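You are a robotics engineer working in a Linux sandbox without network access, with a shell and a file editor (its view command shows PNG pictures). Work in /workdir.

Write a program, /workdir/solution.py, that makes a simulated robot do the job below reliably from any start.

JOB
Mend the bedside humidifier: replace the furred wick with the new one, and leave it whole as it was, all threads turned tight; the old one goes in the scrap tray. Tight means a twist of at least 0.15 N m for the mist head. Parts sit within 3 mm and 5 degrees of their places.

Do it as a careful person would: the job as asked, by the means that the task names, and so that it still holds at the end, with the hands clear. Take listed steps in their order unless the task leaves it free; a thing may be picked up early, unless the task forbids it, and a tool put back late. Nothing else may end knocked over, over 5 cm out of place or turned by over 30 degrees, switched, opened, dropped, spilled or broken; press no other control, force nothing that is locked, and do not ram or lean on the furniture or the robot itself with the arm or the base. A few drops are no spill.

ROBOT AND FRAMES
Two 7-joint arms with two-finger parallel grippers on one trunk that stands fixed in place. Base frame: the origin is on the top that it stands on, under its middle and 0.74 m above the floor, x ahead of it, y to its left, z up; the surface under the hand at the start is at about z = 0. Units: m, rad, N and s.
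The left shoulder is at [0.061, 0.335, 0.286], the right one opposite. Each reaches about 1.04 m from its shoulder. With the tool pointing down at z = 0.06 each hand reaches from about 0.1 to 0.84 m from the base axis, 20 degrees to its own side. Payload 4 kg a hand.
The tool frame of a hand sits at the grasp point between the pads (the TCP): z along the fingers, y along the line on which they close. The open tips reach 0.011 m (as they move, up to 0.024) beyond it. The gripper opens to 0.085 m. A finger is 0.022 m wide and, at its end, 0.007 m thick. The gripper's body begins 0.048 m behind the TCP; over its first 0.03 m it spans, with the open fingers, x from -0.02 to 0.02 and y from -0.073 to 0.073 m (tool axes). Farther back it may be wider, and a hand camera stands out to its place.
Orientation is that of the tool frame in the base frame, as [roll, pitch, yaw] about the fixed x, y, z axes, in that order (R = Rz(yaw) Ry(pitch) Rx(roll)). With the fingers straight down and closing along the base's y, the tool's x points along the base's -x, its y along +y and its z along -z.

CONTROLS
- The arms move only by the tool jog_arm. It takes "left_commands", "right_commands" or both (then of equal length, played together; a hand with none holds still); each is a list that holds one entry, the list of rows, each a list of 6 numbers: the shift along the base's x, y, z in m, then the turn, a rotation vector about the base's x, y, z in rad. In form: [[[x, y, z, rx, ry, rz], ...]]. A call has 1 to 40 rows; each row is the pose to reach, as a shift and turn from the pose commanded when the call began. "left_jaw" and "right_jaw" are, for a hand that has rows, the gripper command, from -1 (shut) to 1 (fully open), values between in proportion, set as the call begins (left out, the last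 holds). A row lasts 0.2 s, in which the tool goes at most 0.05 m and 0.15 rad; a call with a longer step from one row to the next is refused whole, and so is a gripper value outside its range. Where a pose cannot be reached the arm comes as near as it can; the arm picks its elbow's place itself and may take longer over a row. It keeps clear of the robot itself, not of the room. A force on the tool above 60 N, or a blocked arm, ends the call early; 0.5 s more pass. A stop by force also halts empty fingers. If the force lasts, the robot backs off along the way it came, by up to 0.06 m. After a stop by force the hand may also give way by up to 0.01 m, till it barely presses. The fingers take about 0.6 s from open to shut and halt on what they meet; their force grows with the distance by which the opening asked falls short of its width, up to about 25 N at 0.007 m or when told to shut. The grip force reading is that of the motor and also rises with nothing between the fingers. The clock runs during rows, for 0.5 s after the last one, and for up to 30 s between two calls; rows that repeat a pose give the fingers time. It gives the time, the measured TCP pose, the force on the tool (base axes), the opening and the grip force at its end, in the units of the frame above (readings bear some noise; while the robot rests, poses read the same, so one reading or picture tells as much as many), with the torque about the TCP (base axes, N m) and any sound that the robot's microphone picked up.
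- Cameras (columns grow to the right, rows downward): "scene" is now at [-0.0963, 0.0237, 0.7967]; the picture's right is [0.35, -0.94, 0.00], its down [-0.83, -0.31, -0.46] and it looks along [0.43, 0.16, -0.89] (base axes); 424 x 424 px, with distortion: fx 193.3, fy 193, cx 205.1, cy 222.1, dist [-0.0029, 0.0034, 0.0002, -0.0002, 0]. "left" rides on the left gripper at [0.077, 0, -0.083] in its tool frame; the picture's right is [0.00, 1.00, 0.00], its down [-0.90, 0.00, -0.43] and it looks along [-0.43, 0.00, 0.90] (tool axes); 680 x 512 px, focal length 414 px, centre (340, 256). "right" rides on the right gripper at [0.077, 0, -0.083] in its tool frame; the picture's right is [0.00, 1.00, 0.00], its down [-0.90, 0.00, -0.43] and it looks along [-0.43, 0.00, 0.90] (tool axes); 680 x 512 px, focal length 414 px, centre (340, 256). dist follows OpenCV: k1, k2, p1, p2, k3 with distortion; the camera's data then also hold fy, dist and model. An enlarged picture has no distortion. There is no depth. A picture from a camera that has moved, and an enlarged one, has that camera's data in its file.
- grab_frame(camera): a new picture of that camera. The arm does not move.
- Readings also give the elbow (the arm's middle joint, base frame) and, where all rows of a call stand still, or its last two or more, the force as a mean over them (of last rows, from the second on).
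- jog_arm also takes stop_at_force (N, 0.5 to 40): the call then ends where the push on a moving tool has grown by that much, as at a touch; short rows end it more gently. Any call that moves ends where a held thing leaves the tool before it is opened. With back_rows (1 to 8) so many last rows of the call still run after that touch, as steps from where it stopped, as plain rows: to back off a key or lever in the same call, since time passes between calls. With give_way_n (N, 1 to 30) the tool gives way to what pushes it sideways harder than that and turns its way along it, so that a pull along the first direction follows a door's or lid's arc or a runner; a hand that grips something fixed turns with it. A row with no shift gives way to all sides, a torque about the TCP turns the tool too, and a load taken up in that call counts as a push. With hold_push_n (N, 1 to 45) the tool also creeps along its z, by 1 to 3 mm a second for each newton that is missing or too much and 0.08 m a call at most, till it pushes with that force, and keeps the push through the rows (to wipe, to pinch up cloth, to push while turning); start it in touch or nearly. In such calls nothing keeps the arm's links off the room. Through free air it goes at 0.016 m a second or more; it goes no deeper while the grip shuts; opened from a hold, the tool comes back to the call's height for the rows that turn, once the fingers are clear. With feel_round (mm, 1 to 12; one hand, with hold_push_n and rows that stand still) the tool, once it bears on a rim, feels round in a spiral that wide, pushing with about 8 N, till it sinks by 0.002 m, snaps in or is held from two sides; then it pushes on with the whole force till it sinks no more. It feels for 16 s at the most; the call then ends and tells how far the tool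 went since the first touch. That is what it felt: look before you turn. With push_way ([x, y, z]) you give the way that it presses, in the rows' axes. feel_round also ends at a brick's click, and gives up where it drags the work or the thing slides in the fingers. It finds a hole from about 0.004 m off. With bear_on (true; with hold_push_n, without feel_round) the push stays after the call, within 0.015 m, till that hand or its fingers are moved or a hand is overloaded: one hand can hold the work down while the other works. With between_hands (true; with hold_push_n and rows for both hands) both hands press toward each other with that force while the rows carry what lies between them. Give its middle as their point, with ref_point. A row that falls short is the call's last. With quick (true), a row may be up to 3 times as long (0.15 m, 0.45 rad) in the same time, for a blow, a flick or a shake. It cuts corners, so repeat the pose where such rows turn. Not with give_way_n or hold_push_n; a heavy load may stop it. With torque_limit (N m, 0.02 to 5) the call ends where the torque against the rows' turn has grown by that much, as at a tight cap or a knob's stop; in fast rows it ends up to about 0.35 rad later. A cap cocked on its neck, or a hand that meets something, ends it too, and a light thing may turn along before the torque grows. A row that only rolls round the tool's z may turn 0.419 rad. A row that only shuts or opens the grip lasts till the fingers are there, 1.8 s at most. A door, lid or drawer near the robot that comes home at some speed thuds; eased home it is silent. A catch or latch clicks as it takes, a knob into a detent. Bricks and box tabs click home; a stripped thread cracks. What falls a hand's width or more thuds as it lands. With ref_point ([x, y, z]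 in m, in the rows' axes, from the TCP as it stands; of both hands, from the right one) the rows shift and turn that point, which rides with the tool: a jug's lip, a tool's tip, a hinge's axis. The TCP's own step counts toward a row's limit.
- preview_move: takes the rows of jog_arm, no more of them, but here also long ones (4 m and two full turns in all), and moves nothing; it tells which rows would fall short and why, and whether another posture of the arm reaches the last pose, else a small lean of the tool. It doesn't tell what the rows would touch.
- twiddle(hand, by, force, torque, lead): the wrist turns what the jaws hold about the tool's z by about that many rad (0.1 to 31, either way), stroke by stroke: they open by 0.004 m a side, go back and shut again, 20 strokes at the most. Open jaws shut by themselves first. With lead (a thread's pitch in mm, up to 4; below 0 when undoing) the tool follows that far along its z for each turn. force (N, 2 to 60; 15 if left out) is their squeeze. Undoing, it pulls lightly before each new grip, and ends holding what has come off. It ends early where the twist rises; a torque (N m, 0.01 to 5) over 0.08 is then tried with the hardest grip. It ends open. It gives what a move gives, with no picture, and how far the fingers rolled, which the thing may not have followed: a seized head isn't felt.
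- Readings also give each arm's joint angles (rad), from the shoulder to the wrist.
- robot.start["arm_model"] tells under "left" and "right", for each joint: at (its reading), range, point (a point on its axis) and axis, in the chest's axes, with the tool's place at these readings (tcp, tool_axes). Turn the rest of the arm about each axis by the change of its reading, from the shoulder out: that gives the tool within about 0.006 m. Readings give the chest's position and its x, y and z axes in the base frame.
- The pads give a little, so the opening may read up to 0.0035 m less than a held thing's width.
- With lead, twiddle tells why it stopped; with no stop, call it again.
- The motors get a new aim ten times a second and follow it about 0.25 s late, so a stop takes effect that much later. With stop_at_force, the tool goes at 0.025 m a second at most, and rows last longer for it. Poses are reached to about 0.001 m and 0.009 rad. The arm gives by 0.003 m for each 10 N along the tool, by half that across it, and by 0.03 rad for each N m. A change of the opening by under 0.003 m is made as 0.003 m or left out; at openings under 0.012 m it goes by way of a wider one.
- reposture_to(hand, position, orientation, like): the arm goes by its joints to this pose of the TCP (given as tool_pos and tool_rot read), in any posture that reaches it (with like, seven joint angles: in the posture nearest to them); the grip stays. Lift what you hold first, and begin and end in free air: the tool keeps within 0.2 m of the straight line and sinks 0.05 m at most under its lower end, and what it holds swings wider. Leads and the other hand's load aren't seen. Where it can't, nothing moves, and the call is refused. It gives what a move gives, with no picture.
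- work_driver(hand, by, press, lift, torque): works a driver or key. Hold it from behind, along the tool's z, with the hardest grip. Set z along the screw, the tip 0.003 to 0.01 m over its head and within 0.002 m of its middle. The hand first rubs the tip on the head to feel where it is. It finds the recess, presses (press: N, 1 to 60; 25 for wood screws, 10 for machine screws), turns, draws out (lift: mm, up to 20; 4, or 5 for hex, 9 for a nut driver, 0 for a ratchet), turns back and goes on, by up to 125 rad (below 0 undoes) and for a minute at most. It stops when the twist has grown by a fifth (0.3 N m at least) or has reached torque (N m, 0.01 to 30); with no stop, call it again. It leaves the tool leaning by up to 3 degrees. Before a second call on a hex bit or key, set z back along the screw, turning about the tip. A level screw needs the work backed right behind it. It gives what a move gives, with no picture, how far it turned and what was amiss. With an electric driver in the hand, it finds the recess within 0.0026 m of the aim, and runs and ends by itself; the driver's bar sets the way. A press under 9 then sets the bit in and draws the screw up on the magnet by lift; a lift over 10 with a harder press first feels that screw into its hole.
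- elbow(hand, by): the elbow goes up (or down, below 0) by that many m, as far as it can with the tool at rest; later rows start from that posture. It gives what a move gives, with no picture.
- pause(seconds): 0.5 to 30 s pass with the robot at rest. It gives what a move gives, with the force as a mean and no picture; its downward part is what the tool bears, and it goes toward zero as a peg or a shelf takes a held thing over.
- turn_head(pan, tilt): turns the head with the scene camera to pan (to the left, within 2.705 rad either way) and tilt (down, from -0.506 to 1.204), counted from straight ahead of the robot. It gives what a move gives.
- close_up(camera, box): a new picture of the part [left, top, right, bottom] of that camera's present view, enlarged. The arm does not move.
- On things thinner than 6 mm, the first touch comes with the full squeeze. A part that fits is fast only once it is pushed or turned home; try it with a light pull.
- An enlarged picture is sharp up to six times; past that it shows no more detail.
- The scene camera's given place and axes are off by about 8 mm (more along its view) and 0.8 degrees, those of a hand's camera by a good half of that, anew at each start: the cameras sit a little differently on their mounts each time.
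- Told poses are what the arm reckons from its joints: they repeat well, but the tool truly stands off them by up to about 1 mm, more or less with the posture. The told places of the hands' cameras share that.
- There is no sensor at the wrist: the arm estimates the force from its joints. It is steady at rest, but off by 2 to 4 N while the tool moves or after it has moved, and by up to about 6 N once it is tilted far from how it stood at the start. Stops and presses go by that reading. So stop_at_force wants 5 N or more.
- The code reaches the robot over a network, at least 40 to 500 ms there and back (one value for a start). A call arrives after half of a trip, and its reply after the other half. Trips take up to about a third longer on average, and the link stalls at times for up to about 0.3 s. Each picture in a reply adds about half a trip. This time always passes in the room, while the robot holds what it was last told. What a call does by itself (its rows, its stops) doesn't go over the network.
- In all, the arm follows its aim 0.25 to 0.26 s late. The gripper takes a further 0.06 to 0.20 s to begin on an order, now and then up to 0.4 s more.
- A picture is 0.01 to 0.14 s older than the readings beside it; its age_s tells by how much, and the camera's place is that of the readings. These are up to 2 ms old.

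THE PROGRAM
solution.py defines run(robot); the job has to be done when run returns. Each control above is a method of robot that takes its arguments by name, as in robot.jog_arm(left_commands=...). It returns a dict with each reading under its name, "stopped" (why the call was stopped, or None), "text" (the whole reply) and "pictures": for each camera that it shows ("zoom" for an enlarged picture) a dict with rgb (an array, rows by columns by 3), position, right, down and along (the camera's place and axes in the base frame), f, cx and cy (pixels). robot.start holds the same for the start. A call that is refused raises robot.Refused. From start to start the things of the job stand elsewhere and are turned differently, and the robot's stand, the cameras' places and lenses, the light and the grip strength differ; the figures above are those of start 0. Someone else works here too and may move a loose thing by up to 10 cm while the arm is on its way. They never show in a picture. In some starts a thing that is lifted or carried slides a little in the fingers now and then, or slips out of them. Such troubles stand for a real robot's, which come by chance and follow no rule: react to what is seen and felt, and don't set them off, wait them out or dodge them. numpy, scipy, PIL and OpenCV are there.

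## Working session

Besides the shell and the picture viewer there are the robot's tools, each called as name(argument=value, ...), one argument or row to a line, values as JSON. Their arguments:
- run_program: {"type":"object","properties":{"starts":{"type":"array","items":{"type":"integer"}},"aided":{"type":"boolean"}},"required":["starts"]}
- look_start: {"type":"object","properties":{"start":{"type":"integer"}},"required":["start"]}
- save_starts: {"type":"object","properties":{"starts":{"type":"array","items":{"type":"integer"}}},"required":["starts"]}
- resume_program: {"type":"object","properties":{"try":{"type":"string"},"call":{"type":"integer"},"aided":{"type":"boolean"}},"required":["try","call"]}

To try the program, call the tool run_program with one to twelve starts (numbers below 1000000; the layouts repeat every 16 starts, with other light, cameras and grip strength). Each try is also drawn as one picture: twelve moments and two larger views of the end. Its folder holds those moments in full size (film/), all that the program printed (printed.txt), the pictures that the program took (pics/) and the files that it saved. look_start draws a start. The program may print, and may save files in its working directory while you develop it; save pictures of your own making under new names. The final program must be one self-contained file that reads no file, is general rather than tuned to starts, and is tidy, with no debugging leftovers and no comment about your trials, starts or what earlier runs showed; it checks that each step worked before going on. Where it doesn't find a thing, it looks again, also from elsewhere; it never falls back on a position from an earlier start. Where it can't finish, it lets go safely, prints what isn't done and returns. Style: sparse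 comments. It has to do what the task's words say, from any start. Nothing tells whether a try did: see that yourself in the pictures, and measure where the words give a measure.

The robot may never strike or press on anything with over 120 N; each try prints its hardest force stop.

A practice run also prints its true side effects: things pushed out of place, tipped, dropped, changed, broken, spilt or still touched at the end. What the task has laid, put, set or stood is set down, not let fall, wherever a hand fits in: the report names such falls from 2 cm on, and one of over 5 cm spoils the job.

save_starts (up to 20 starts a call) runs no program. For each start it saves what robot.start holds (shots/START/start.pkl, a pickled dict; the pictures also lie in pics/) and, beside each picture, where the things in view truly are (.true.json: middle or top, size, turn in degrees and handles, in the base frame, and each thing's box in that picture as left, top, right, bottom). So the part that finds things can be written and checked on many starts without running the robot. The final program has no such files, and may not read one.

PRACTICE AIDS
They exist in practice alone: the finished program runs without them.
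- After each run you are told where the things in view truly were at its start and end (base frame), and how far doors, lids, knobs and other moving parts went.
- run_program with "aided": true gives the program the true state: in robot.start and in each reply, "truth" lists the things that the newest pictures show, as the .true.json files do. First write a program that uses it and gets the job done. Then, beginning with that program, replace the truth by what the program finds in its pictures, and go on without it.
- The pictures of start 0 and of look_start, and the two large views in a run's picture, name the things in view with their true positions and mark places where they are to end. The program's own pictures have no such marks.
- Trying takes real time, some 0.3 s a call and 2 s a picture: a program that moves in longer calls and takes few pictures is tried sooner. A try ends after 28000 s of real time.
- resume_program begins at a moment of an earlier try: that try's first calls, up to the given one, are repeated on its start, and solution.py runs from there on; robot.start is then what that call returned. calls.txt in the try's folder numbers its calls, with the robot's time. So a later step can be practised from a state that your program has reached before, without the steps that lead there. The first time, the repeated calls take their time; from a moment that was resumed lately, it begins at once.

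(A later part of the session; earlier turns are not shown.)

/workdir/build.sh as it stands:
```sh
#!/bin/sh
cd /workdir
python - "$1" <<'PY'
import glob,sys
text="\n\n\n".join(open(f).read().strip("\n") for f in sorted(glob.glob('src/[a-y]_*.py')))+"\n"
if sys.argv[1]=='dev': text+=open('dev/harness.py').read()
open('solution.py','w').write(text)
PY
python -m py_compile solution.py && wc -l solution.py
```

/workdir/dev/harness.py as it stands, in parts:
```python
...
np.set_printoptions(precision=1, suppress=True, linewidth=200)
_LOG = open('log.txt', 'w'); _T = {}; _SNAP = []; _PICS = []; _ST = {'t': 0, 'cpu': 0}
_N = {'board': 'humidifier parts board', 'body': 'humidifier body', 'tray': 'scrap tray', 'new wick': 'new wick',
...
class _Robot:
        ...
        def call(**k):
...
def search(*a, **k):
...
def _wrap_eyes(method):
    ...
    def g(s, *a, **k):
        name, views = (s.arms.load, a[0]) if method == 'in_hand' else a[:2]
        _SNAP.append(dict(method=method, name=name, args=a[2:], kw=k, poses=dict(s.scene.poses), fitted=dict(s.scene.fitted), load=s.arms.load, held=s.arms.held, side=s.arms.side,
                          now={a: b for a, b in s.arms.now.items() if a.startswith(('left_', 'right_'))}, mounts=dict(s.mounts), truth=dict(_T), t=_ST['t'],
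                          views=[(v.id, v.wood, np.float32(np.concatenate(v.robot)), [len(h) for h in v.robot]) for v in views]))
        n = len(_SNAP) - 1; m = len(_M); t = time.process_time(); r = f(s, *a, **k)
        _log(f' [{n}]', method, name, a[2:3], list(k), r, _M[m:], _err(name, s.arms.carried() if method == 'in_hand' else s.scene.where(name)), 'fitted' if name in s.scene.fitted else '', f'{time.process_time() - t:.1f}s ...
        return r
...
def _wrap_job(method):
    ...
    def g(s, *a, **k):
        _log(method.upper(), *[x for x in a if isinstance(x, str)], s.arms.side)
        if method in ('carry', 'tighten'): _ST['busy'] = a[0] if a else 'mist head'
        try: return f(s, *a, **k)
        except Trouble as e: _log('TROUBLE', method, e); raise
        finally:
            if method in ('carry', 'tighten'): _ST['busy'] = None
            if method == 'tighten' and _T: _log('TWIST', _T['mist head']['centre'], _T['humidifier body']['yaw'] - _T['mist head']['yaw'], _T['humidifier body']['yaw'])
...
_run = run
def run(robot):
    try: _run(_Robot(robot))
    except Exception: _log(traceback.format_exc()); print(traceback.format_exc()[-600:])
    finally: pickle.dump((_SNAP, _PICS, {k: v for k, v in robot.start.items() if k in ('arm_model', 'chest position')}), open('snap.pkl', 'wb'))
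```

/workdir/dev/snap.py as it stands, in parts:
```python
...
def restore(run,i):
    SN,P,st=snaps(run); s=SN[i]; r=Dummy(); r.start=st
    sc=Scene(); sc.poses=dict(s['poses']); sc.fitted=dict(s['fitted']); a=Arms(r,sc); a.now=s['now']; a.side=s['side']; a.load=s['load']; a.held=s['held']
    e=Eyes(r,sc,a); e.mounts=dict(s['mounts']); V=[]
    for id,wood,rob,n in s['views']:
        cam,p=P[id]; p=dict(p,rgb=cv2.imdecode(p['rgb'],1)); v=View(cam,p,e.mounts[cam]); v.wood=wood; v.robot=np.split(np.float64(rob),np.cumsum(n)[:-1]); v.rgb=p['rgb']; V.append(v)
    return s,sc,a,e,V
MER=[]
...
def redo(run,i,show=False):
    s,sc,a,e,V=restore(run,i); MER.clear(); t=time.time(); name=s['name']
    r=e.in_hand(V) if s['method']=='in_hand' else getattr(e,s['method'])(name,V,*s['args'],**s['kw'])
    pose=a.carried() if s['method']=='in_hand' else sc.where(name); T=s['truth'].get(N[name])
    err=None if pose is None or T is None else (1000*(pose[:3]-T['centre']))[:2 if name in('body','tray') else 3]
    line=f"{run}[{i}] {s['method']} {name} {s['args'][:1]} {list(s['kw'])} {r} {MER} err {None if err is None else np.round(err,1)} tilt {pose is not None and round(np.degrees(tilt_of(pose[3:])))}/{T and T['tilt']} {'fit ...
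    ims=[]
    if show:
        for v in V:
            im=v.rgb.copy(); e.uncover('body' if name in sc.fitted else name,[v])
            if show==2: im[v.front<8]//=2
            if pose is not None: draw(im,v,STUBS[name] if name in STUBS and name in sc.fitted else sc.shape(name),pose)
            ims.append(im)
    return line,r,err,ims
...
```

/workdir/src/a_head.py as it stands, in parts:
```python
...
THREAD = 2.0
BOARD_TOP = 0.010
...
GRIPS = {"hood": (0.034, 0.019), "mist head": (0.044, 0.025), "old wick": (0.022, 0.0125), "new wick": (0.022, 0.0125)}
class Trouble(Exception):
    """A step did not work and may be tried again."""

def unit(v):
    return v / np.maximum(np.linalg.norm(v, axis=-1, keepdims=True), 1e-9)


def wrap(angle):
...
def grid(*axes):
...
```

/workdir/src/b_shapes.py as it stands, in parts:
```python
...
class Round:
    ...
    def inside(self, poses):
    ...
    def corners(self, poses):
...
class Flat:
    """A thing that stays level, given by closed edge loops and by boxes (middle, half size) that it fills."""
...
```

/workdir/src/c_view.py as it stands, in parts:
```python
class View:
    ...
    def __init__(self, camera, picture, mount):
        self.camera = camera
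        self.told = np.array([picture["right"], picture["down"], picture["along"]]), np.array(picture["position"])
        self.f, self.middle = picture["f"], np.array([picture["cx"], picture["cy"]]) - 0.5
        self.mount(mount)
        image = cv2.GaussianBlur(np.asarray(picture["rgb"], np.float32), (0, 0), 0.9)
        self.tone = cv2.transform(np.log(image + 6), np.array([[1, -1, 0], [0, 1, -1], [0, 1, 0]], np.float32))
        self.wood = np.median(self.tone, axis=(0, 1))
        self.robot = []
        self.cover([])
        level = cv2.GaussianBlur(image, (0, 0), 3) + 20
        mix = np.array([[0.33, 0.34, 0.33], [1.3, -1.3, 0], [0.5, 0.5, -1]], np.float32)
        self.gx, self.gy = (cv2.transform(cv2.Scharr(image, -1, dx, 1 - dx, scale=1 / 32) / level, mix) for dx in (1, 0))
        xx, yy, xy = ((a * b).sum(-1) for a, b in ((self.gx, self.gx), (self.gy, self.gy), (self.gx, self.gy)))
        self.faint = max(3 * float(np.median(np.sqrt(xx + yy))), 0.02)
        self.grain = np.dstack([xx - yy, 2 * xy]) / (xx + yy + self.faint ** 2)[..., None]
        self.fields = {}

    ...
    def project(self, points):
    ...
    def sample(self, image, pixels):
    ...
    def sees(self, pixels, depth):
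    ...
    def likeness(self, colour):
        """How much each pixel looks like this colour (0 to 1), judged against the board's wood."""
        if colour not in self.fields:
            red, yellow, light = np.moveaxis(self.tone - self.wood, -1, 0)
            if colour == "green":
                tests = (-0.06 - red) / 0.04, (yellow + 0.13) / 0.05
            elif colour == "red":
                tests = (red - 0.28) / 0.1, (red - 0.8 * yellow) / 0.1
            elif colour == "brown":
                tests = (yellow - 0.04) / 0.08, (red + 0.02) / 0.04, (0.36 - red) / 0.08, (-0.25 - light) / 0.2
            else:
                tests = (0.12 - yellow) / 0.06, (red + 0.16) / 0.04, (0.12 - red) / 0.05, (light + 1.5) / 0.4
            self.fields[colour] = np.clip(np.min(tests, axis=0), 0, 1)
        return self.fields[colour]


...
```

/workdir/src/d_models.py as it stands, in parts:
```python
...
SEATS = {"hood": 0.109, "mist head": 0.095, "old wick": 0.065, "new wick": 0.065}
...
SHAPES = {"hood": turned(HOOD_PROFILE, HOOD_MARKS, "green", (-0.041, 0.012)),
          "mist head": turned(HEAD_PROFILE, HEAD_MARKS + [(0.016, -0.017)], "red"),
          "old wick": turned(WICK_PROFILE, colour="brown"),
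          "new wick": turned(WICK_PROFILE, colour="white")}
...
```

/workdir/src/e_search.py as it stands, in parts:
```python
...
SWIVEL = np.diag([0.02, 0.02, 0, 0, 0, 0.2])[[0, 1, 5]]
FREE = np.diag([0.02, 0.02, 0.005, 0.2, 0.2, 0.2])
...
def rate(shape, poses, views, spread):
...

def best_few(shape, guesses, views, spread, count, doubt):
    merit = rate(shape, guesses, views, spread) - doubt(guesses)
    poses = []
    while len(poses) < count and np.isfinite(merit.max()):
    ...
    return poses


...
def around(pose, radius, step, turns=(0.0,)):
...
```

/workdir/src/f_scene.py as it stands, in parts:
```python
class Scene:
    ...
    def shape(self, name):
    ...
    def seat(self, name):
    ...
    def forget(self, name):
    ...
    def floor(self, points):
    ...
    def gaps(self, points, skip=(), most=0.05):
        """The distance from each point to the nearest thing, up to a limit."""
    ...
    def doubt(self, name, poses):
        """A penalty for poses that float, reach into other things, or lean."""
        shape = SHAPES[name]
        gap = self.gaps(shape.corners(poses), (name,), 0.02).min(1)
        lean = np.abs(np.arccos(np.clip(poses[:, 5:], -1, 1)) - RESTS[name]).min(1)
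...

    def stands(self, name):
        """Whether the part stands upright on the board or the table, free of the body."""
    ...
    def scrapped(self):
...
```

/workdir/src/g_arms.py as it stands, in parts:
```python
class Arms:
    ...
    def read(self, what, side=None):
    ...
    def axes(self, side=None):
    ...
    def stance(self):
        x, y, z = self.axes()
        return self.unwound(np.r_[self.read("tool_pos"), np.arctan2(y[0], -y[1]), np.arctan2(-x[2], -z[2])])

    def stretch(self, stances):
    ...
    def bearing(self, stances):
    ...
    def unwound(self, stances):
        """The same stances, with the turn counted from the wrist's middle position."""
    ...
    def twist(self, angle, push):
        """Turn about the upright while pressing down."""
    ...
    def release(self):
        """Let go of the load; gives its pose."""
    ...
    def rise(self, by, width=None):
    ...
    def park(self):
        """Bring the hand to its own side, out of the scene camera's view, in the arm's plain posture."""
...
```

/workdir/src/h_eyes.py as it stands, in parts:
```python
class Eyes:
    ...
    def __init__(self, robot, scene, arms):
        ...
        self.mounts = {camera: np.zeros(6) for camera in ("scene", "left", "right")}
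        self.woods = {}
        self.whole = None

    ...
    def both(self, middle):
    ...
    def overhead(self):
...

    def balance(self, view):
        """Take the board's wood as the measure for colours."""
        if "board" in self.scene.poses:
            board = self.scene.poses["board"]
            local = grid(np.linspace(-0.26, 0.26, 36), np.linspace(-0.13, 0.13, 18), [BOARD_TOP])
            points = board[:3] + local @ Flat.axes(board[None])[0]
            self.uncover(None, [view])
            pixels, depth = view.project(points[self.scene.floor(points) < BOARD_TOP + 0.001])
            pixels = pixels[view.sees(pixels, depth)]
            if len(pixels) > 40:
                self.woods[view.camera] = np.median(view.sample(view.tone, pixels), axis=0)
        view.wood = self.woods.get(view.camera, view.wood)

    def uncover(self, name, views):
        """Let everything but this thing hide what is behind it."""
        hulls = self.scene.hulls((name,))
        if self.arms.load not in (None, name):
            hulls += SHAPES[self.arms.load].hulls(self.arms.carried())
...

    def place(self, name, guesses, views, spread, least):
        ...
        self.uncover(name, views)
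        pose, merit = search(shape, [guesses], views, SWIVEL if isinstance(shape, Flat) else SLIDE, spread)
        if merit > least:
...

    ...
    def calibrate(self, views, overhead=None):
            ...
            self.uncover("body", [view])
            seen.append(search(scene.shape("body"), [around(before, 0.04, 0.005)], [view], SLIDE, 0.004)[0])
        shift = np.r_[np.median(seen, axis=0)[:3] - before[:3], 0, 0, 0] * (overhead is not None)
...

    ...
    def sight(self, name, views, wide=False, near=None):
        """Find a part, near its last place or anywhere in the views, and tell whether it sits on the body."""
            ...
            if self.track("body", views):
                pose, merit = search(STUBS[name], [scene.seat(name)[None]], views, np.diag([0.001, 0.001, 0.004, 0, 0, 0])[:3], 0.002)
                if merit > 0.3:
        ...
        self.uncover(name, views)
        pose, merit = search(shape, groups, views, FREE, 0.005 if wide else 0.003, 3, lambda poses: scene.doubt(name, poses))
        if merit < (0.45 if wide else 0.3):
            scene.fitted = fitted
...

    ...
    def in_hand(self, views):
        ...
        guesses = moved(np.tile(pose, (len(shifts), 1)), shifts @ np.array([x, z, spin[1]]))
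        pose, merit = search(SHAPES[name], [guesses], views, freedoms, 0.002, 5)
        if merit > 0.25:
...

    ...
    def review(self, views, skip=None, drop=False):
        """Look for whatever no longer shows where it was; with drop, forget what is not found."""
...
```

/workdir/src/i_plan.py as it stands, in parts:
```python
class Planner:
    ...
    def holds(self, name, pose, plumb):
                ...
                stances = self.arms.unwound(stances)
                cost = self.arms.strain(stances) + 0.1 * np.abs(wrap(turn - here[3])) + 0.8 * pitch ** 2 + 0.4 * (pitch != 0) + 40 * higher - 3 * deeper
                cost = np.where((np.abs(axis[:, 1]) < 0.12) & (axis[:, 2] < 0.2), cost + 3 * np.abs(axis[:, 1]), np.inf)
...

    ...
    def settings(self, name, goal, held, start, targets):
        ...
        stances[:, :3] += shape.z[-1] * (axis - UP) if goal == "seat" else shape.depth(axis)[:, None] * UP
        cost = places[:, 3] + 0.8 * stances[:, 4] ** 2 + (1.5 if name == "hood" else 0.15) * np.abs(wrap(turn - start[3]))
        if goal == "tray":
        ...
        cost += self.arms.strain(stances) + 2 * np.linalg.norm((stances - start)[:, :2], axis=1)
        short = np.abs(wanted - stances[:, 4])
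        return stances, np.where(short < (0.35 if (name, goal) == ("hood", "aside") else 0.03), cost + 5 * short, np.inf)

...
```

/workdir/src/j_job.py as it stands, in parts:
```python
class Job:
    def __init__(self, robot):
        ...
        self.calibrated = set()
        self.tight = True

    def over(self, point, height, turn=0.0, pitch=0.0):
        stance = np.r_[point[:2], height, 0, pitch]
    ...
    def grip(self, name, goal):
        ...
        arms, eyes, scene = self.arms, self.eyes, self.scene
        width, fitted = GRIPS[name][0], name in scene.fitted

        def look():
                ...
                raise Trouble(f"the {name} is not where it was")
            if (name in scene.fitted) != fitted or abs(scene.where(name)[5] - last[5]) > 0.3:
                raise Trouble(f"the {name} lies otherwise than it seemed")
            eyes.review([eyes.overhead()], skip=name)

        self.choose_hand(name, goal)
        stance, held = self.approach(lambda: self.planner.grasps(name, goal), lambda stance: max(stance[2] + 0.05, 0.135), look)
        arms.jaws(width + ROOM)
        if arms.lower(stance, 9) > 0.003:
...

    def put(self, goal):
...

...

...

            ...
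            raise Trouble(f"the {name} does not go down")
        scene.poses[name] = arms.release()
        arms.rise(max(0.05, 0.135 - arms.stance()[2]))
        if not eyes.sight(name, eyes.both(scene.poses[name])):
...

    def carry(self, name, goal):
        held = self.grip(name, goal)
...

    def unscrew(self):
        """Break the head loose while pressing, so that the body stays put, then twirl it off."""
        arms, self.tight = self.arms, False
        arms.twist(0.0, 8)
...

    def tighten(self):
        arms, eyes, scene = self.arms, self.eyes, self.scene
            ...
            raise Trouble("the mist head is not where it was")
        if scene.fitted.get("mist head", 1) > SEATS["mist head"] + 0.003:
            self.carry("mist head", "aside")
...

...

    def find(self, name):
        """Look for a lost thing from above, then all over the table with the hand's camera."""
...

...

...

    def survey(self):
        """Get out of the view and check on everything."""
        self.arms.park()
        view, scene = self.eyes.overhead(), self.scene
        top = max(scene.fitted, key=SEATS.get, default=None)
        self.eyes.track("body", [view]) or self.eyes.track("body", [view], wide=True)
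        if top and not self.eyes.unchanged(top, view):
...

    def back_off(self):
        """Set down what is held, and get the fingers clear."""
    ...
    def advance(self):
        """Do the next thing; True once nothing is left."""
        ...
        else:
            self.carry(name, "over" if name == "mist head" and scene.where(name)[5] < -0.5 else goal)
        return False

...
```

View /workdir/v/a.png

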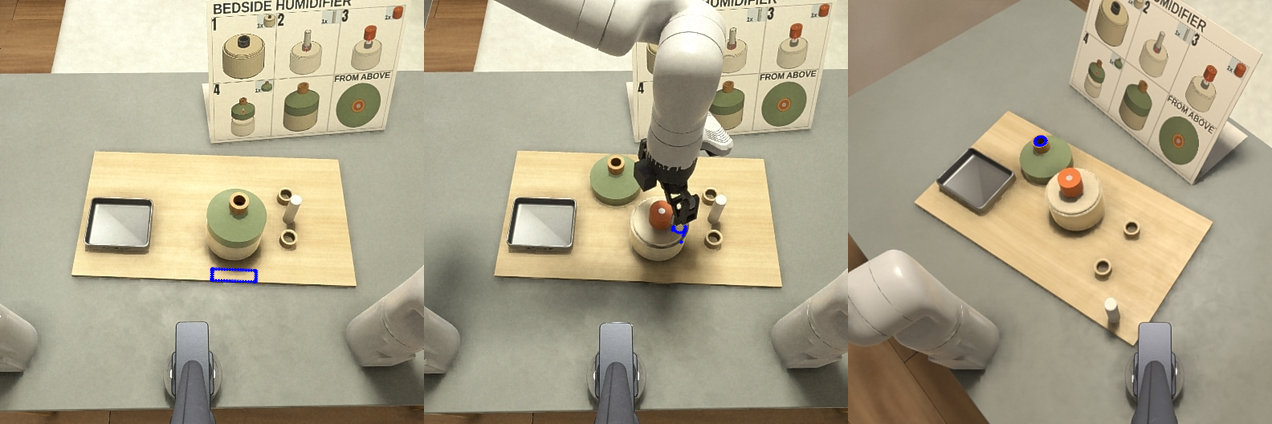

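```bash
cd /workdir && python - <<'EOF'
def edit(p,*pairs):
    s=open(p).read()
    for a,b in pairs:
        if isinstance(a,tuple): a=s[s.index(a[0]):s.index(a[1])] if a[1] else s[s.index(a[0]):]
        assert a in s,(p,a)
        s=s.replace(a,b)
    open(p,'w').write(s)
import inspect; open('dev/ed.py','w').write('''def edit(p,*pairs):
    p='/workdir/src/'+p; s=open(p).read()
    for a,b in pairs:
        if isinstance(a,tuple): a=s[s.index(a[0]):s.index(a[1],s.index(a[0]))] if a[1] else s[s.index(a[0]):]
        assert a in s,(p,a)
        s=s.replace(a,b)
    open(p,'w').write(s)
''')
EOF
cd dev && python - <<'EOF'
from ed import edit
edit('e_search.py',(('def best_few(','    dice = '),'''def search(shape, guesses, views, freedoms, spread, starts=10, doubt=lambda poses: 0):
    """Climb from the best few guesses to the pose that the pictures bear out most; gives it with its merit."""
    merit = rate(shape, guesses, views, spread) - doubt(guesses)
    poses = []
    while len(poses) < starts and np.isfinite(merit.max()):
        poses.append(guesses[merit.argmax()])
        gap = np.linalg.norm((guesses - poses[-1]) * np.repeat([1, shape.size], 3), axis=1)
        merit[gap < 3 * spread] = -np.inf
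    poses = np.array(poses)
'''))
edit('h_eyes.py',('search(shape, [guesses], views, SWIVEL if','search(shape, guesses, views, SWIVEL if'),
 ('[around(before, 0.04, 0.005)]','around(before, 0.04, 0.005)'),('[scene.seat(name)[None]]','scene.seat(name)[None]'),
 ('search(SHAPES[name], [guesses]','search(SHAPES[name], guesses'),
 ('''        pose, merit = search(shape, groups, views, FREE, 0.005 if wide else 0.003, 3, lambda poses: scene.doubt(name, poses))
''','''        pose, merit = max((search(shape, guesses, views, FREE, 0.004 if wide else 0.003, 3, lambda poses: scene.doubt(name, poses))
                           for guesses in groups), key=lambda found: found[1])
'''),
 (('    def balance(','    def uncover('),'''    def balance(self, view):
        """Take the board's wood and the table round it as the measures for colours."""
        if "board" not in self.scene.poses:
            return
        board = self.scene.poses["board"]
        local = grid(np.linspace(-0.36, 0.36, 49), np.linspace(-0.23, 0.23, 31), [BOARD_TOP])
        points = board[:3] + local @ Flat.axes(board[None])[0]
        self.uncover(None, [view])
        pixels, depth = view.project(points)
        inset, bare = self.scene.inset("board", points), view.sees(pixels, depth) & (self.scene.floor(points) < BOARD_TOP + 0.001)
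        grounds = self.grounds.setdefault(view.camera, view.grounds)
        for i, where in enumerate((bare & (inset > 0.02), bare & (inset < -0.02))):
            if where.sum() > 40:
                grounds[i] = np.median(view.sample(view.tone, pixels[where]), axis=0)
        view.grounds = grounds.copy()

'''),('self.woods = {}','self.grounds = {}'))
edit('c_view.py',('self.wood = np.median(self.tone, axis=(0, 1))','self.grounds = np.tile(np.median(self.tone, axis=(0, 1)), (2, 1))'),
 ('self.tone - self.wood','self.tone - self.grounds[0]'),
 ('''                tests = (0.12 - yellow) / 0.06, (red + 0.16) / 0.04, (0.12 - red) / 0.05, (light + 1.5) / 0.4
''','''                unlike = ((np.abs(self.tone - ground) / [0.06, 0.06, 0.15]).max(-1) - 0.5 for ground in self.grounds)
                tests = (0.12 - yellow) / 0.06, (red + 0.16) / 0.04, (0.12 - red) / 0.05, (light + 1.5) / 0.4, *unlike
'''))
edit('f_scene.py',('self.gaps(shape.corners(poses), (name,), 0.02)','self.gaps(np.concatenate([shape.corners(poses), shape.inside(poses)], 1), (name,), 0.02)'))
edit('g_arms.py',('''        return self.unwound(np.r_[self.read("tool_pos"), np.arctan2(y[0], -y[1]), np.arctan2(-x[2], -z[2])])
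''','''        stance = np.r_[self.read("tool_pos"), np.arctan2(y[0], -y[1]), np.arctan2(-x[2], -z[2])]
        wound = self.bearing(stance) - np.sign(self.shoulders[self.side][1]) * self.read("joint angles")[6]
        stance[3] = wound + wrap(stance[3] - wound)
        return stance
'''))
edit('i_plan.py',('0.1 * np.abs(wrap(turn - here[3]))','0.1 * np.abs(stances[:, 3] - here[3])'),
 (' + (1.5 if name == "hood" else 0.15) * np.abs(wrap(turn - start[3]))',''),
 ('''        short = np.abs(''','''        cost += (1.5 if name == "hood" else 0.15) * np.abs(stances[:, 3] - start[3])
        short = np.abs('''))
edit('a_head.py',('''def unit(''','''class Surprise(Exception):
    """A closer look showed that another step is due."""


def unit('''))
edit('j_job.py',('        self.tight = True\n\n    def over','        self.thread = "tight"\n\n    def over'),
 ('''        width, fitted = GRIPS[name][0], name in scene.fitted
''','''        width = GRIPS[name][0]
'''),
 (('            if (name in scene.fitted) != fitted','        self.choose_hand'),'''            eyes.review([eyes.overhead()], skip=name)
            if self.next_step() != (name, goal):
                raise Surprise

'''),
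 (('        scene.poses[name] = arms.release()','    def carry'),'''        self.let_go()

    def let_go(self):
        arms, name = self.arms, self.arms.load
        self.scene.poses[name] = arms.release()
        arms.rise(max(0.05, 0.135 - arms.stance()[2]))
        if not self.eyes.sight(name, self.eyes.both(self.scene.poses[name])):
            self.scene.forget(name)
            raise Trouble(f"the {name} did not stay where it was put")

'''),
 (('        arms, self.tight = self.arms, False','    def tighten'),'''        arms, self.thread = self.arms, "loose"
        if self.scene.fitted["mist head"] < SEATS["mist head"] + 0.004:
            arms.twist(0.0, 8)
            arms.twist(0.5, 8)
        for _ in range(4):
            if "still held" in arms.call("twiddle", hand=arms.side, by=-25, lead=-THREAD, force=20):
                return
        raise Trouble("the mist head does not come off")

'''),
 (('        if scene.fitted.get("mist head", 1) >','    def find('),'''        self.thread = "tight" if scene.fitted.get("mist head", 1) < SEATS["mist head"] + 0.003 else "jammed"

    def next_step(self):
        """The part to see to and where it is to go; None when all is done."""
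        scene = self.scene
        head = scene.where("mist head")
        aside = {name: (name, "aside") for name in SHAPES}
        if head is not None and head[5] < -0.5:
            aside["mist head"] = "mist head", "over"
        if "new wick" not in scene.fitted or self.thread == "jammed":
            for name in ("hood", "mist head"):
                if not scene.stands(name):
                    return aside[name]
        if not scene.scrapped():
            return "old wick", "tray"
        for name in ("new wick", "mist head", "hood"):
            if name not in scene.fitted:
                return (name, "seat") if scene.stands(name) else aside[name]
            if name == "mist head" and self.thread != "tight":
                return name, None
        return None

'''),
 ('''            arms.release()
        elif''','''            self.let_go()
        elif'''),
 ('''self.carry(name, "over" if name == "mist head" and scene.where(name)[5] < -0.5 else goal)''','self.carry(name, goal)'),
 (('def run(robot):',None),'''def run(robot):
    job, troubles, shaken = Job(robot), 0, False
    for _ in range(60):
        try:
            if shaken:
                job.back_off()
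                job.survey()
                shaken = False
            if troubles >= 12:
                break
            if job.advance():
                print("The wick is replaced, the mist head is tight and the hood is back on.")
                return
        except Surprise:
            pass
        except Trouble as trouble:
            print(f"{trouble}; looking again")
            troubles, shaken = troubles + 1, True
    print("Not done:", job.next_step())
'''),
 ('''        self.arms.park()
        view, scene''','''        self.arms.park()
        if not self.calibrated:
            return
        view, scene'''))
EOF
cd .. && sed -i 's/v.id, v.wood,/v.id, v.grounds,/' dev/harness.py && python - <<'EOF'
p='/workdir/dev/harness.py'; s=open(p).read()
s=s.replace("        if method in ('carry', 'tighten'): _ST['busy'] = a[0]","        if method == 'back_off':\n            _ST['cpu'] += 1\n            if _ST['cpu'] > _MAXT: raise RuntimeError('too many troubles')\n        if method in ('carry', 'tighten'): _ST['busy'] = a[0]")
s=s.replace("_LOG = open","_MAXT = 3; _LOG = open").replace("print(traceback.format_exc()[-600:])","print(traceback.format_exc()[-200:])")
s=s.replace("r, _M[m:], _err","r, sorted(_M[m:])[::-1][:3], _err")
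open(p,'w').write(s)
p='/workdir/dev/snap.py'; s=open(p).read()
s=s.replace("v.wood=wood; v.robot=np.split(np.float64(rob),np.cumsum(n)[:-1]);","v.robot=np.split(np.float64(rob),np.cumsum(n)[:-1]); e.balance(v) if np.ndim(wood)==1 else setattr(v,'grounds',wood);").replace("{r} {MER}","{r} {sorted(MER)[::-1][:5]}")
open(p,'w').write(s)
EOF
python dev/snap.py 013_start1:2,9 013_start0:9,2 013_start2:2,9 013_start14:2,9; sed -i 's/LOG.append(f.{r\[1\]:.2f}\/{time.time()-t:.1f}s.)/LOG.append(round(r[1],2))/' dev/t8.py; python dev/t8.py | grep -v True | cut -c1-200
```

```text
013_start1[2] sight new wick () ['wide'] True [0.6, 0.38, 0.37, 0.37, 0.37] err [0.5 8.5 0. ] tilt 0/0  1.3s
013_start1[9] sight new wick (True,) [] False [0.4, 0.4, 0.36, 0.35, 0.29] err [-125.7  120.8  -32. ] tilt 90/0  1.0s
013_start0[9] sight old wick () ['wide'] False [0.66, 0.22, 0.2, 0.2, 0.13] err None tilt 0/None fitted 1.3s
013_start0[2] sight new wick () ['wide'] True [0.57, 0.54, 0.44, 0.43, 0.41] err [ 6.5 -1.   0. ] tilt 0/0  1.1s
013_start2[2] sight new wick () ['wide'] True [0.75, 0.75, 0.7, 0.4, 0.26] err [ -0.5 -15.6   0. ] tilt 90/90  1.2s
013_start2[9] sight old wick () ['wide'] False [0.61, 0.38, 0.12, 0.11, 0.02] err None tilt 0/None fitted 1.3s
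013_start14[2] sight new wick () ['wide'] True [0.66, 0.66, 0.56, 0.37, 0.2] err [-15.4  -3.1   0. ] tilt 0/0  1.1s
013_start14[9] sight old wick () ['wide'] True [0.64, 0.45, 0.29, 0.21, 0.21] err None tilt 89/None  1.2s
0 board=6.3 body=7.5 tray=6.5 leaflet=3.4 new wick=6.5 [0.89, 0.74, 0.73, 0.94, 0.58, 0.47, 0.63, 0.32, -0.11, 0.38, 0.35, -0.17, 0.38]
1 board=9.9 body=8.8 tray=10.4 leaflet=12.5 new wick=9.0 [0.8, 0.55, 0.75, 0.94, 0.58, 0.57, 0.37, 0.3, 0.22, 0.2, 0.37, 0.2, 0.38]
2 board=17.1 body=18.5 tray=17.7 leaflet=21.9 new wick=15.8 [0.87, 0.53, 0.74, 0.95, 0.24, 0.77, 0.73, 0.4, 0.4, 0.21, -0.05, 0.03, 0.2]
6 board=7.1 body=6.6 tray=7.4 leaflet=6.1 new wick=7.1 [0.74, 0.54, 0.74, 0.94, 0.64, 0.03, 0.64, 0.24, 0.28, 0.36, 0.44, 0.41, 0.24]
7 board=32.1 body=24.8 tray=26.8 leaflet=36.6 new wick=27.5 [0.77, 0.65, 0.77, 0.93, 0.7, 0.38, 0.33, 0.7, 0.33, 0.7, 0.38, 0.35, 0.39]
9 board=7.2 body=7.3 tray=9.9 leaflet=10.1 new wick=5.8 [0.59, 0.54, 0.73, 0.92, 0.66, 0.66, 0.4, 0.06, 0.19, 0.4, 0.1, 0.36, 0.32]
11 board=3.4 body=3.6 tray=0.6 leaflet=2.4 new wick=2.1 [0.92, 0.65, 0.79, 0.95, 0.72, 0.3, 0.43, 0.17, 0.35, 0.7, 0.4, 0.39, 0.28]
14 board=22.2 body=15.3 tray=25.2 leaflet=22.7 new wick=15.2 [0.93, 0.75, 0.66, 0.94, 0.64, 0.63, 0.11, 0.14, 0.09, 0.55, 0.17, 0.49, -0.01]
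15 board=12.6 body=11.9 tray=14.0 leaflet=11.3 new wick=16.0 [0.82, 0.57, 0.7, 0.88, 0.69, 0.65, -0.01, -0.05, 0.29, 0.38, 0.38, 0.39, -0.0]
21 board=7.8 body=7.1 tray=8.6 leaflet=8.6 new wick=7.8 [0.83, 0.57, 0.76, 0.94, 0.57, 0.58, 0.3, 0.29, 0.42, 0.26, 0.33, 0.29, 0.36]
24 board=12.8 body=12.9 tray=12.3 leaflet=12.1 new wick=11.9 [0.9, 0.75, 0.74, 0.95, 0.65, 0.41, 0.3, 0.65, 0.31, 0.41, 0.39, 0.29, 0.41]
29 board=3.7 body=3.7 tray=2.3 leaflet=6.4 new wick=4.5 [0.9, 0.67, 0.8, 0.94, 0.65, 0.3, 0.38, 0.19, 0.29, 0.36, 0.36, 0.22, 0.31]
```

```bash
cd /workdir && python dev/t8.py 7 | cut -c1-200; ./build.sh dev
```

```text
7 board=32.1 body=24.8 tray=26.8 leaflet=36.6 new wick=27.5 [0.77, 0.65, 0.77, 0.93, 0.7, 0.38, 0.33, 0.7, 0.33, 0.7, 0.38, 0.35, 0.39]
    True board=1.0 body=1.0 tray=1.2 leaflet=11.9 new wick=0.4 [0.9, 0.7, 0.65, 0.72, 0.96, 0.73, 0.73, 0.63]
1534 solution.py
```

run_program(
  starts=[0,1,2,14,7,15],
  aided=true,
)

```text
start 0: the program ran to its end; ended at 426 s after 272 calls; force stops 0; side effects: hm collar is still touched; picture: runs/014_start0/film.png
truly, at the start (base frame, m): humidifier body middle [0.338, 0.161, 0.056], turned -131.0 degrees; new wick middle [0.106, 0.075, 0.053], turned -115.0 degrees; humidifier hood middle [0.338, 0.161, 0.119], turned -131.0 degrees; mist head middle [0.338, 0.161, 0.105], turned -131.0 degrees; scrap tray inside top [0.399, 0.382, 0.014], turned -122.0 degrees; humidifier leaflet middle [0.618, 0.001, 0.133], turned -135.0 degrees; scrap tray middle [0.399, 0.382, 0.023], turned -122.0 degrees; humidifier parts board middle [0.33, 0.196, 0.016], turned -122.0 degrees
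truly, at the end (base frame, m): humidifier body middle [0.341, 0.16, 0.056], turned 41.0 degrees; new wick middle [0.106, 0.075, 0.053], turned -115.0 degrees; humidifier hood middle [0.45, 0.238, 0.051], turned -132.0 degrees; mist head middle [0.341, 0.16, 0.116], turned 127.0 degrees; scrap tray inside top [0.399, 0.382, 0.014], turned -122.0 degrees; humidifier parts board middle [0.33, 0.196, 0.016], turned -122.0 degrees; scrap tray middle [0.399, 0.382, 0.023], turned -122.0 degrees; humidifier leaflet middle [0.618, 0.001, 0.133], turned -135.0 degrees
there is no way to get there; looking again
there is no way to get there; setting down on the spot
there is no way to get there; looking again
there is no way to get there; setting down on the spot
there is no way to get there; looking again
there is no way to get there; setting down on the spot
there is no way to get there; looking again
le "solution.py", line 1511, in g
    if _ST['cpu'] > _MAXT: raise RuntimeError('too many troubles')
                           ^^^^^^^^^^^^^^^^^^^^^^^^^^^^^^^^^^^^^^^
RuntimeError: too many troubles

start 1: the program ran to its end; ended at 468 s after 168 calls; force stops 0; side effects: none; picture: runs/014_start1/film.png
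truly, at the start (base frame, m): humidifier body middle [0.27, -0.085, 0.056], turned -90.0 degrees; new wick middle [0.307, -0.203, 0.053], turned -109.0 degrees; humidifier hood middle [0.27, -0.085, 0.119], turned -90.0 degrees; scrap tray inside top [0.296, 0.147, 0.014], turned -93.0 degrees; humidifier leaflet middle [0.626, -0.248, 0.133], turned -85.0 degrees; scrap tray middle [0.296, 0.147, 0.023], turned -93.0 degrees; humidifier parts board middle [0.325, -0.05, 0.016], turned -93.0 degrees
truly, at the end (base frame, m): humidifier body middle [0.267, -0.085, 0.056], turned -134.0 degrees; humidifier hood middle [0.268, -0.085, 0.119], turned -90.0 degrees; mist head middle [0.267, -0.085, 0.105], turned 73.0 degrees; furred wick middle [0.294, 0.144, 0.025], turned -31.0 degrees; scrap tray inside top [0.296, 0.147, 0.014], turned -93.0 degrees
The wick is replaced, the mist head is tight and the hood is back on.

start 2: the program ran to its end; ended at 611 s after 231 calls; force stops 0; side effects: none; picture: runs/014_start2/film.png
truly, at the start (base frame, m): humidifier body middle [0.385, -0.057, 0.056], turned -70.0 degrees; new wick middle [0.159, -0.233, 0.011], turned 88.0 degrees; humidifier hood middle [0.385, -0.057, 0.119], turned -70.0 degrees; mist head middle [0.385, -0.057, 0.105], turned -70.0 degrees; scrap tray inside top [0.334, 0.12, 0.014], turned -91.0 degrees; scrap tray middle [0.334, 0.12, 0.023], turned -91.0 degrees; humidifier parts board middle [0.369, -0.076, 0.016], turned -91.0 degrees; humidifier leaflet middle [0.651, -0.105, 0.133], turned -90.0 degrees
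truly, at the end (base frame, m): humidifier body middle [0.386, -0.058, 0.056], turned -87.0 degrees; humidifier hood middle [0.387, -0.058, 0.119], turned -69.0 degrees; mist head middle [0.386, -0.058, 0.105], turned 114.0 degrees; furred wick middle [0.329, 0.116, 0.025], turned 157.0 degrees; scrap tray inside top [0.334, 0.12, 0.014], turned -91.0 degrees
the old wick did not stay where it was put; looking again
The wick is replaced, the mist head is tight and the hood is back on.

start 14: the program ran to its end; ended at 532 s after 182 calls; force stops 0; side effects: none; picture: runs/014_start14/film.png
truly, at the start (base frame, m): humidifier body middle [0.565, 0.108, 0.056], turned -142.0 degrees; new wick middle [0.43, 0.099, 0.053], turned 1.0 degrees; humidifier hood middle [0.565, 0.108, 0.119], turned -142.0 degrees; scrap tray inside top [0.801, 0.147, 0.014], turned -179.0 degrees; humidifier leaflet middle [0.535, -0.266, 0.133], turned 173.0 degrees; humidifier parts board middle [0.606, 0.105, 0.016], turned -179.0 degrees
truly, at the end (base frame, m): humidifier body middle [0.574, 0.102, 0.056], turned 22.0 degrees; humidifier hood middle [0.575, 0.102, 0.119], turned -142.0 degrees; mist head middle [0.574, 0.102, 0.105], turned 38.0 degrees; furred wick middle [0.801, 0.159, 0.025], turned 106.0 degrees; scrap tray inside top [0.801, 0.147, 0.014], turned -179.0 degrees
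The wick is replaced, the mist head is tight and the hood is back on.

start 7: the program ran to its end; ended at 447 s after 168 calls; force stops 0; side effects: none; picture: runs/014_start7/film.png
truly, at the start (base frame, m): humidifier body middle [0.324, 0.031, 0.056], turned -97.0 degrees; new wick middle [0.302, -0.162, 0.053], turned -7.0 degrees; humidifier hood middle [0.324, 0.031, 0.119], turned -97.0 degrees; mist head middle [0.324, 0.031, 0.105], turned -97.0 degrees; scrap tray inside top [0.245, 0.227, 0.014], turned -80.0 degrees; humidifier leaflet middle [0.63, -0.095, 0.133], turned -89.0 degrees; scrap tray middle [0.245, 0.227, 0.023], turned -80.0 degrees; humidifier parts board middle [0.317, 0.041, 0.016], turned -80.0 degrees
truly, at the end (base frame, m): humidifier body middle [0.329, 0.031, 0.056], turned -158.0 degrees; humidifier hood middle [0.329, 0.031, 0.119], turned -97.0 degrees; mist head middle [0.329, 0.031, 0.105], turned 91.0 degrees; furred wick middle [0.248, 0.225, 0.025], turned 166.0 degrees; scrap tray inside top [0.245, 0.227, 0.014], turned -80.0 degrees
The wick is replaced, the mist head is tight and the hood is back on.

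start 15: the program ran to its end; ended at 586 s after 281 calls; force stops 0; side effects: none; picture: runs/014_start15/film.png
truly, at the start (base frame, m): humidifier body middle [0.327, 0.325, 0.056], turned -109.0 degrees; new wick middle [0.251, 0.076, 0.053], turned 8.0 degrees; humidifier hood middle [0.327, 0.325, 0.119], turned -109.0 degrees; scrap tray inside top [0.455, 0.431, 0.014], turned -127.0 degrees; humidifier leaflet middle [0.517, -0.086, 0.133], turned -141.0 degrees; scrap tray middle [0.455, 0.431, 0.023], turned -127.0 degrees; humidifier parts board middle [0.368, 0.252, 0.016], turned -127.0 degrees
truly, at the end (base frame, m): humidifier body middle [0.339, 0.342, 0.056], turned -117.0 degrees; humidifier hood middle [0.339, 0.343, 0.119], turned -111.0 degrees; mist head middle [0.339, 0.342, 0.105], turned -136.0 degrees; furred wick middle [0.456, 0.433, 0.025], turned 143.0 degrees; scrap tray inside top [0.455, 0.431, 0.014], turned -127.0 degrees; scrap tray middle [0.455, 0.431, 0.023], turned -127.0 degrees
there is no way to get there; looking again
there is no way to get there; setting down on the spot
the hood slipped out; looking again
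The wick is replaced, the mist head is tight and the hood is back on.
```

```bash
cd /workdir; grep -v -E "preview|grasps|placings" runs/014_start7/log.txt | sed -n '33,200p' | cut -c1-175
```

```text
  77.8   #49 jog_ r 5 {right_jaw: 0.46} [324.4  31.6 168.5] F [ 3.7  1.9 -1.2] Tz 0.05 w 0.0619 g 0.0   
  81.8   #50 jog_ r 17 {stop_at_force: 9} [323.   31.1 118.5] F [0.9 1.7 0.3] Tz -0.02 w 0.0619 g 0.1   
  83.7   #51 jog_ r 5 {right_jaw: -1.0} [323.2  31.  118.8] F [0.1 1.6 1. ] Tz 0.04 w 0.0428 g 26.7   
  83.7 UNSCREW right
  86.5   #52 jog_ r 11 {hold_push_n: 8} [323.2  31.1 118.8] F [-1.1 -0.4  8.8] Tz -0.1 w 0.0428 g 25.6   
  89.3   #53 jog_ r 11 {hold_push_n: 8} [323.4  30.9 119. ] F [-0.4 -0.4  6.6] Tz -0.03 w 0.0428 g 25.8   
 165.6   #54 twid r 0 {by: -25, lead: -2.0, force: 20} [323.9  31.7 125. ] F [ 1.  -0.7 -1.2] Tz 0.04 w 0.0641 g 0.0  -16.057 
 184.7   #55 twid r 0 {by: -25, lead: -2.0, force: 20} [324.1  30.6 131.5] F [ 1.2  1.7 -2.1] Tz 0.05 w 0.0425 g 25.9 it has come off its thread and is still held -3.142 
 184.7 PUT aside right
 192.1   #57 jog_ r 33 {} [208.3  83.9 140.5] F [ 2.5  0.6 -0.3] Tz 0.16 w 0.0425 g 25.1   
 192.1  [8] in_hand mist head () [] None [0.86] err [-0.4  0.3  1. ] tilt 1/1  0.2s
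 198.6   #62 jog_ r 27 {stop_at_force: 7} [208.   84.3  45.2] F [2.4 1.3 1.9] Tz -0.02 w 0.0425 g 25.6 stopped in row 26 (right hand): the force on the tool changed by as mu  
 200.2   #63 jog_ r 5 {right_jaw: 0.46} [208.   84.3  45.2] F [2.6 1.3 1.6] Tz -0.02 w 0.0619 g 0.0   
 201.9   #64 jog_ r 6 {} [207.6  84.2 135.4] F [ 1.3  2.4 -2.2] Tz -0.01 w 0.0619 g 0.0   
 201.9  [9] sight mist head () [] True [0.91] err [-0.6  0.3  0. ] tilt 0/0  0.2s
 201.9 CARRY old wick tray right
 211.2   #68 jog_ r 14 {right_jaw: 1.0} [325.7  37.2 180.3] F [-1.7  2.1 -1.2] Tz 0.16 w 0.085 g 0.0   
 211.2  [11] track body () [] True [0.68] err [-0.2  0.7]  0.1s
 211.2  [10] sight old wick () [] True [0.68, 0.68] err [-0.2  0.7  0. ] tilt 0/0 fitted 0.1s
 216.3   #73 jog_ r 5 {right_jaw: -0.06} [325.6  37.2 180.4] F [-1.7  2.  -1.2] Tz 0.16 w 0.0403 g 0.1   
 220.3   #74 jog_ r 17 {stop_at_force: 9} [325.   38.  129.9] F [ 1.1  0.6 -0.3] Tz 0.0 w 0.0403 g 0.1   
 222.2   #75 jog_ r 5 {right_jaw: -1.0} [325.  38. 130.] F [1.  0.6 0. ] Tz 0.0 w 0.0216 g 26.2   
 222.2 PUT tray right
 227.9   #77 jog_ r 23 {} [229.2 175.1 153. ] F [3.2 2.9 0.8] Tz 0.2 w 0.0216 g 25.9   
 227.9  [12] in_hand old wick () [] None [0.51] err [-0.5 -0.6 -1.6] tilt 75/74  0.1s
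 227.9  [13] track tray () [] True [0.91] err [-0.7 -0.3]  0.1s
 234.5   #82 jog_ r 26 {stop_at_force: 7} [232.  178.2  54.6] F [2.7 1.3 1.9] Tz 0.17 w 0.0216 g 26.0   
 236.5   #83 jog_ r 5 {right_jaw: -0.06} [232.  178.2  54.7] F [ 2.8  0.4 -0.4] Tz 0.29 w 0.0403 g 0.0   
 238.2   #84 jog_ r 6 {} [231.4 178.  134.6] F [ 1.5  0.8 -0.7] Tz 0.07 w 0.0403 g 0.0   
 238.2  [14] sight old wick () [] True [0.63] err [-0.5 -0.9  0. ] tilt 90/90  0.2s
 238.2 CARRY new wick seat right
 243.9   #88 jog_ r 15 {right_jaw: 1.0} [ 299.5 -162.4  156.7] F [ 1.9  4.  -2.6] Tz 0.02 w 0.085 g 0.0   
 243.9  [15] sight new wick () [] True [0.68] err [-0.2 -0.1  0. ] tilt 0/0  0.2s
 247.0   #93 jog_ r 5 {right_jaw: -0.06} [ 299.5 -162.3  156.7] F [ 1.9  4.1 -2.7] Tz 0.02 w 0.0403 g 0.1   
 250.9   #94 jog_ r 17 {stop_at_force: 9} [ 302.2 -162.4  105.7] F [0.1 2.  0.8] Tz 0.1 w 0.0403 g 0.0   
 252.5   #95 jog_ r 5 {right_jaw: -1.0} [ 302.1 -162.5  105.7] F [0.1 2.  0.9] Tz 0.1 w 0.022 g 25.8   
 252.5 PUT seat right
 255.8   #97 jog_ r 13 {} [323.6  31.8 212.5] F [ 2.1 -0.3 -0.9] Tz 0.03 w 0.022 g 25.9   
 255.8  [16] in_hand new wick () [] None [0.67] err [ 0.1  0.6 -0.5] tilt 1/1  0.2s
 255.8  [17] track body () [] True [0.65] err [0.  0.6]  0.1s
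 261.8   #102 jog_ r 24 {stop_at_force: 7} [324.5  31.  127.8] F [0.7 1.6 0.8] Tz -0.03 w 0.022 g 25.9 stopped in row 23 (right hand): the force on the tool changed by as mu  
 263.6   #103 jog_ r 5 {right_jaw: -0.06} [325.4  30.8 127.8] F [ 1.  -0.1 -1.1] Tz 0.02 w 0.0396 g 0.1   
 264.9   #104 jog_ r 4 {} [325.1  30.6 178. ] F [ 0.4  2.  -1.4] Tz -0.04 w 0.0396 g 0.1   
 264.9  [19] track body () [] True [0.66] err [0.1 0.6]  0.1s
 264.9  [18] sight new wick () [] True [0.66, 0.58] err [1.1 0.6 0. ] tilt 0/0 fitted 0.2s
 264.9 CARRY mist head seat right
 268.8   #108 jog_ r 9 {right_jaw: 1.0} [207.8  84.9 135. ] F [ 1.9  1.1 -0.9] Tz 0.06 w 0.0853 g 0.1   
 268.8  [20] sight mist head () [] True [0.89] err [-0.9  0.1  0. ] tilt 0/0  0.2s
 271.4   #113 jog_ r 5 {right_jaw: 0.46} [207.9  84.9 135.2] F [ 1.8  1.1 -1. ] Tz 0.06 w 0.0623 g 0.1   
 277.0   #114 jog_ r 25 {stop_at_force: 9} [208.8  84.3  40.5] F [ 0.5 -0.1 -2.9] Tz 0.0 w 0.0623 g 0.1   
 278.6   #115 jog_ r 5 {right_jaw: -1.0} [208.4  84.3  40. ] F [ 2.   0.9 -1.7] Tz 0.08 w 0.0425 g 25.5   
 278.6 PUT seat right
 281.7   #117 jog_ r 12 {} [324.3  30.9 163. ] F [ 0.1  2.  -2.6] Tz -0.08 w 0.0425 g 25.9   
 281.7  [21] in_hand mist head () [] None [0.82] err [ 0.6 -0.1  0.7] tilt 1/1  0.1s
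 281.7  [22] track body () [] True [0.68] err [0.3 0.6]  0.1s
 285.6   #122 jog_ r 17 {stop_at_force: 7} [323.9  31.4 124. ] F [1.9 2.8 0.2] Tz -0.02 w 0.0425 g 25.7 stopped in row 14 (right hand): the force on the tool changed by as mu 
 287.4   #123 jog_ r 9 {stop_at_force: 7} [323.9  31.5 124. ] F [ 1.4  2.8 -1.2] Tz -0.02 w 0.0425 g 25.4 stopped in row 6 (right hand): the force on the tool changed by as mu
 289.0   #124 jog_ r 5 {right_jaw: 0.46} [323.8  31.5 124.1] F [ 2.4  1.4 -0.4] Tz 0.05 w 0.0619 g 0.0   
 290.3   #125 jog_ r 4 {} [323.9  32.1 174. ] F [ 1.6  0.6 -2.4] Tz -0.02 w 0.0616 g 0.2   
 290.3  [23] sight mist head () [] True [0.9] err [-0.2  0.5  0.2] tilt 0/0 fitted 0.2s
 290.3 TIGHTEN right
 292.3   #129 jog_ r 4 {right_jaw: 1.0} [324.   31.5 174.7] F [ 0.6  1.1 -1.5] Tz 0.03 w 0.0853 g 0.0   
 292.3  [24] sight mist head () [] True [0.89] err [-0.2  0.4  0.3] tilt 0/0 fitted 0.2s
 294.5   #134 jog_ r 5 {right_jaw: 0.46} [323.7  31.3 174.6] F [ 0.7  1.1 -1.5] Tz 0.03 w 0.0623 g 0.0   
 298.3   #135 jog_ r 16 {stop_at_force: 9} [323.5  31.4 125.4] F [ 0.7  1.5 -1.3] Tz -0.03 w 0.0623 g 0.0   
 299.8   #136 jog_ r 5 {right_jaw: -1.0} [323.9  31.2 125.4] F [ 0.3  2.5 -1.2] Tz -0.03 w 0.0425 g 25.3   
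 365.6   #137 twid r 0 {by: 26, lead: 2.0, force: 20, torque: 0.22} [323.8  31.  120.4] F [-0.2  2.6 -0.8] Tz -0.02 w 0.0641 g 0.1  16.406 
 402.9   MOVED humidifier body [  5.   0.   0. -51.   0.]
 402.9   MOVED new wick [  4.   0.   0. -52.   0.]
 402.9   #138 twid r 0 {by: 26, lead: 2.0, force: 20, torque: 0.22} [326.4  31.3 119.6] F [-0.1  0.5 -0.6] Tz -0.1 w 0.0641 g 0.0 the twist at the wrist rose to the torque ask
 404.4   #139 jog_ r 5 {right_jaw: -1.0} [326.4  31.3 119.6] F [ 0.   0.5 -0.4] Tz -0.11 w 0.0425 g 26.0   
 407.2   #140 jog_ r 11 {hold_push_n: 4} [326.4  31.3 119.6] F [-1.1 -0.9  2.9] Tz -0.01 w 0.0425 g 25.5   
 410.0   MOVED humidifier body [  0.   0.   0. -10.   0.]
 410.0   MOVED new wick [  0.   0.   0. -10.   0.]
 410.0   #141 jog_ r 11 {hold_push_n: 4} [326.4  31.4 119.4] F [-1.2 -1.8  9.1] Tz 0.31 w 0.0425 g 25.6   
 412.4   #142 jog_ r 5 {right_jaw: 0.46} [326.4  30.8 116.8] F [1.8 0.  0.3] Tz -0.01 w 0.0619 g 0.0   
 413.8   #143 jog_ r 4 {} [327.   30.6 166.9] F [ 1.5  0.3 -3.2] Tz 0.02 w 0.0619 g 0.1   
 413.8  [26] track body () [] True [0.59] err [-0.   0.1]  0.1s
 413.8  [25] sight mist head () [] True [0.93, 0.59] err [-0.7 -0.1 -0.2] tilt 0/0 fitted 0.4s
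 413.8 TWIST [0.329, 0.031, 0.105] -249.0 -158.0
 413.8 CARRY hood seat right
 419.3   #147 jog_ r 18 {right_jaw: 1.0} [378.1 154.2 145.4] F [-0.2  0.4  1.6] Tz 0.05 w 0.0853 g 0.0   
 419.3  [27] sight hood () [] True [0.69] err [-0.4  0.9  0. ] tilt 0/0  0.3s
 422.1   #152 jog_ r 5 {right_jaw: 0.22} [378.1 154.3 145.8] F [1.2 1.1 2.2] Tz 0.1 w 0.0526 g 0.0   
 425.9   #153 jog_ r 16 {stop_at_force: 9} [378.6 154.2  96.1] F [ 1.2  1.  -0.3] Tz -0.06 w 0.0526 g 0.0   
 428.0   #154 jog_ r 5 {right_jaw: -1.0} [378.4 154.1  96. ] F [-0.6 -1.2 -1.8] Tz -0.05 w 0.0335 g 25.6   
 428.0 PUT seat right
 431.1   #156 jog_ r 12 {} [327.8  30.5 222.9] F [ 1.3  3.2 -1.7] Tz -0.12 w 0.0335 g 26.6   
 431.1  [28] in_hand hood () [] None [0.64] err [-0.5 -0.1  0.1] tilt 1/1  0.2s
 431.1  [29] track body () [] True [0.73] err [-0.1  0.2]  0.1s
 436.5   #161 jog_ r 20 {stop_at_force: 7} [329.2  31.  164.1] F [1.4 2.2 0.1] Tz -0.05 w 0.0335 g 25.7 stopped in row 19 (right hand): the force on the tool changed by as mu 
 438.1   #162 jog_ r 5 {right_jaw: 0.22} [330.1  31.1 164.4] F [ 0.5  2.3 -1.7] Tz 0.03 w 0.0515 g 0.2   
 439.5   #163 jog_ r 4 {} [329.8  31.2 214.7] F [ 1.3  1.  -2.6] Tz -0.09 w 0.0515 g 0.1   
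 439.5  [30] sight hood () [] True [0.56] err [ 0.  -0.1 -0.2] tilt 0/0 fitted 0.3s
 439.5 SURVEY right
 446.5   #167 jog_ r 29 {right_jaw: 1.0} [ 300.1 -560.5  400. ] F [ 1.8  3.8 -3.6] Tz -0.04 w 0.0853 g 0.0   
 446.5  [31] track body () [] True [0.74] err [-0.2  0.1]  0.0s
```

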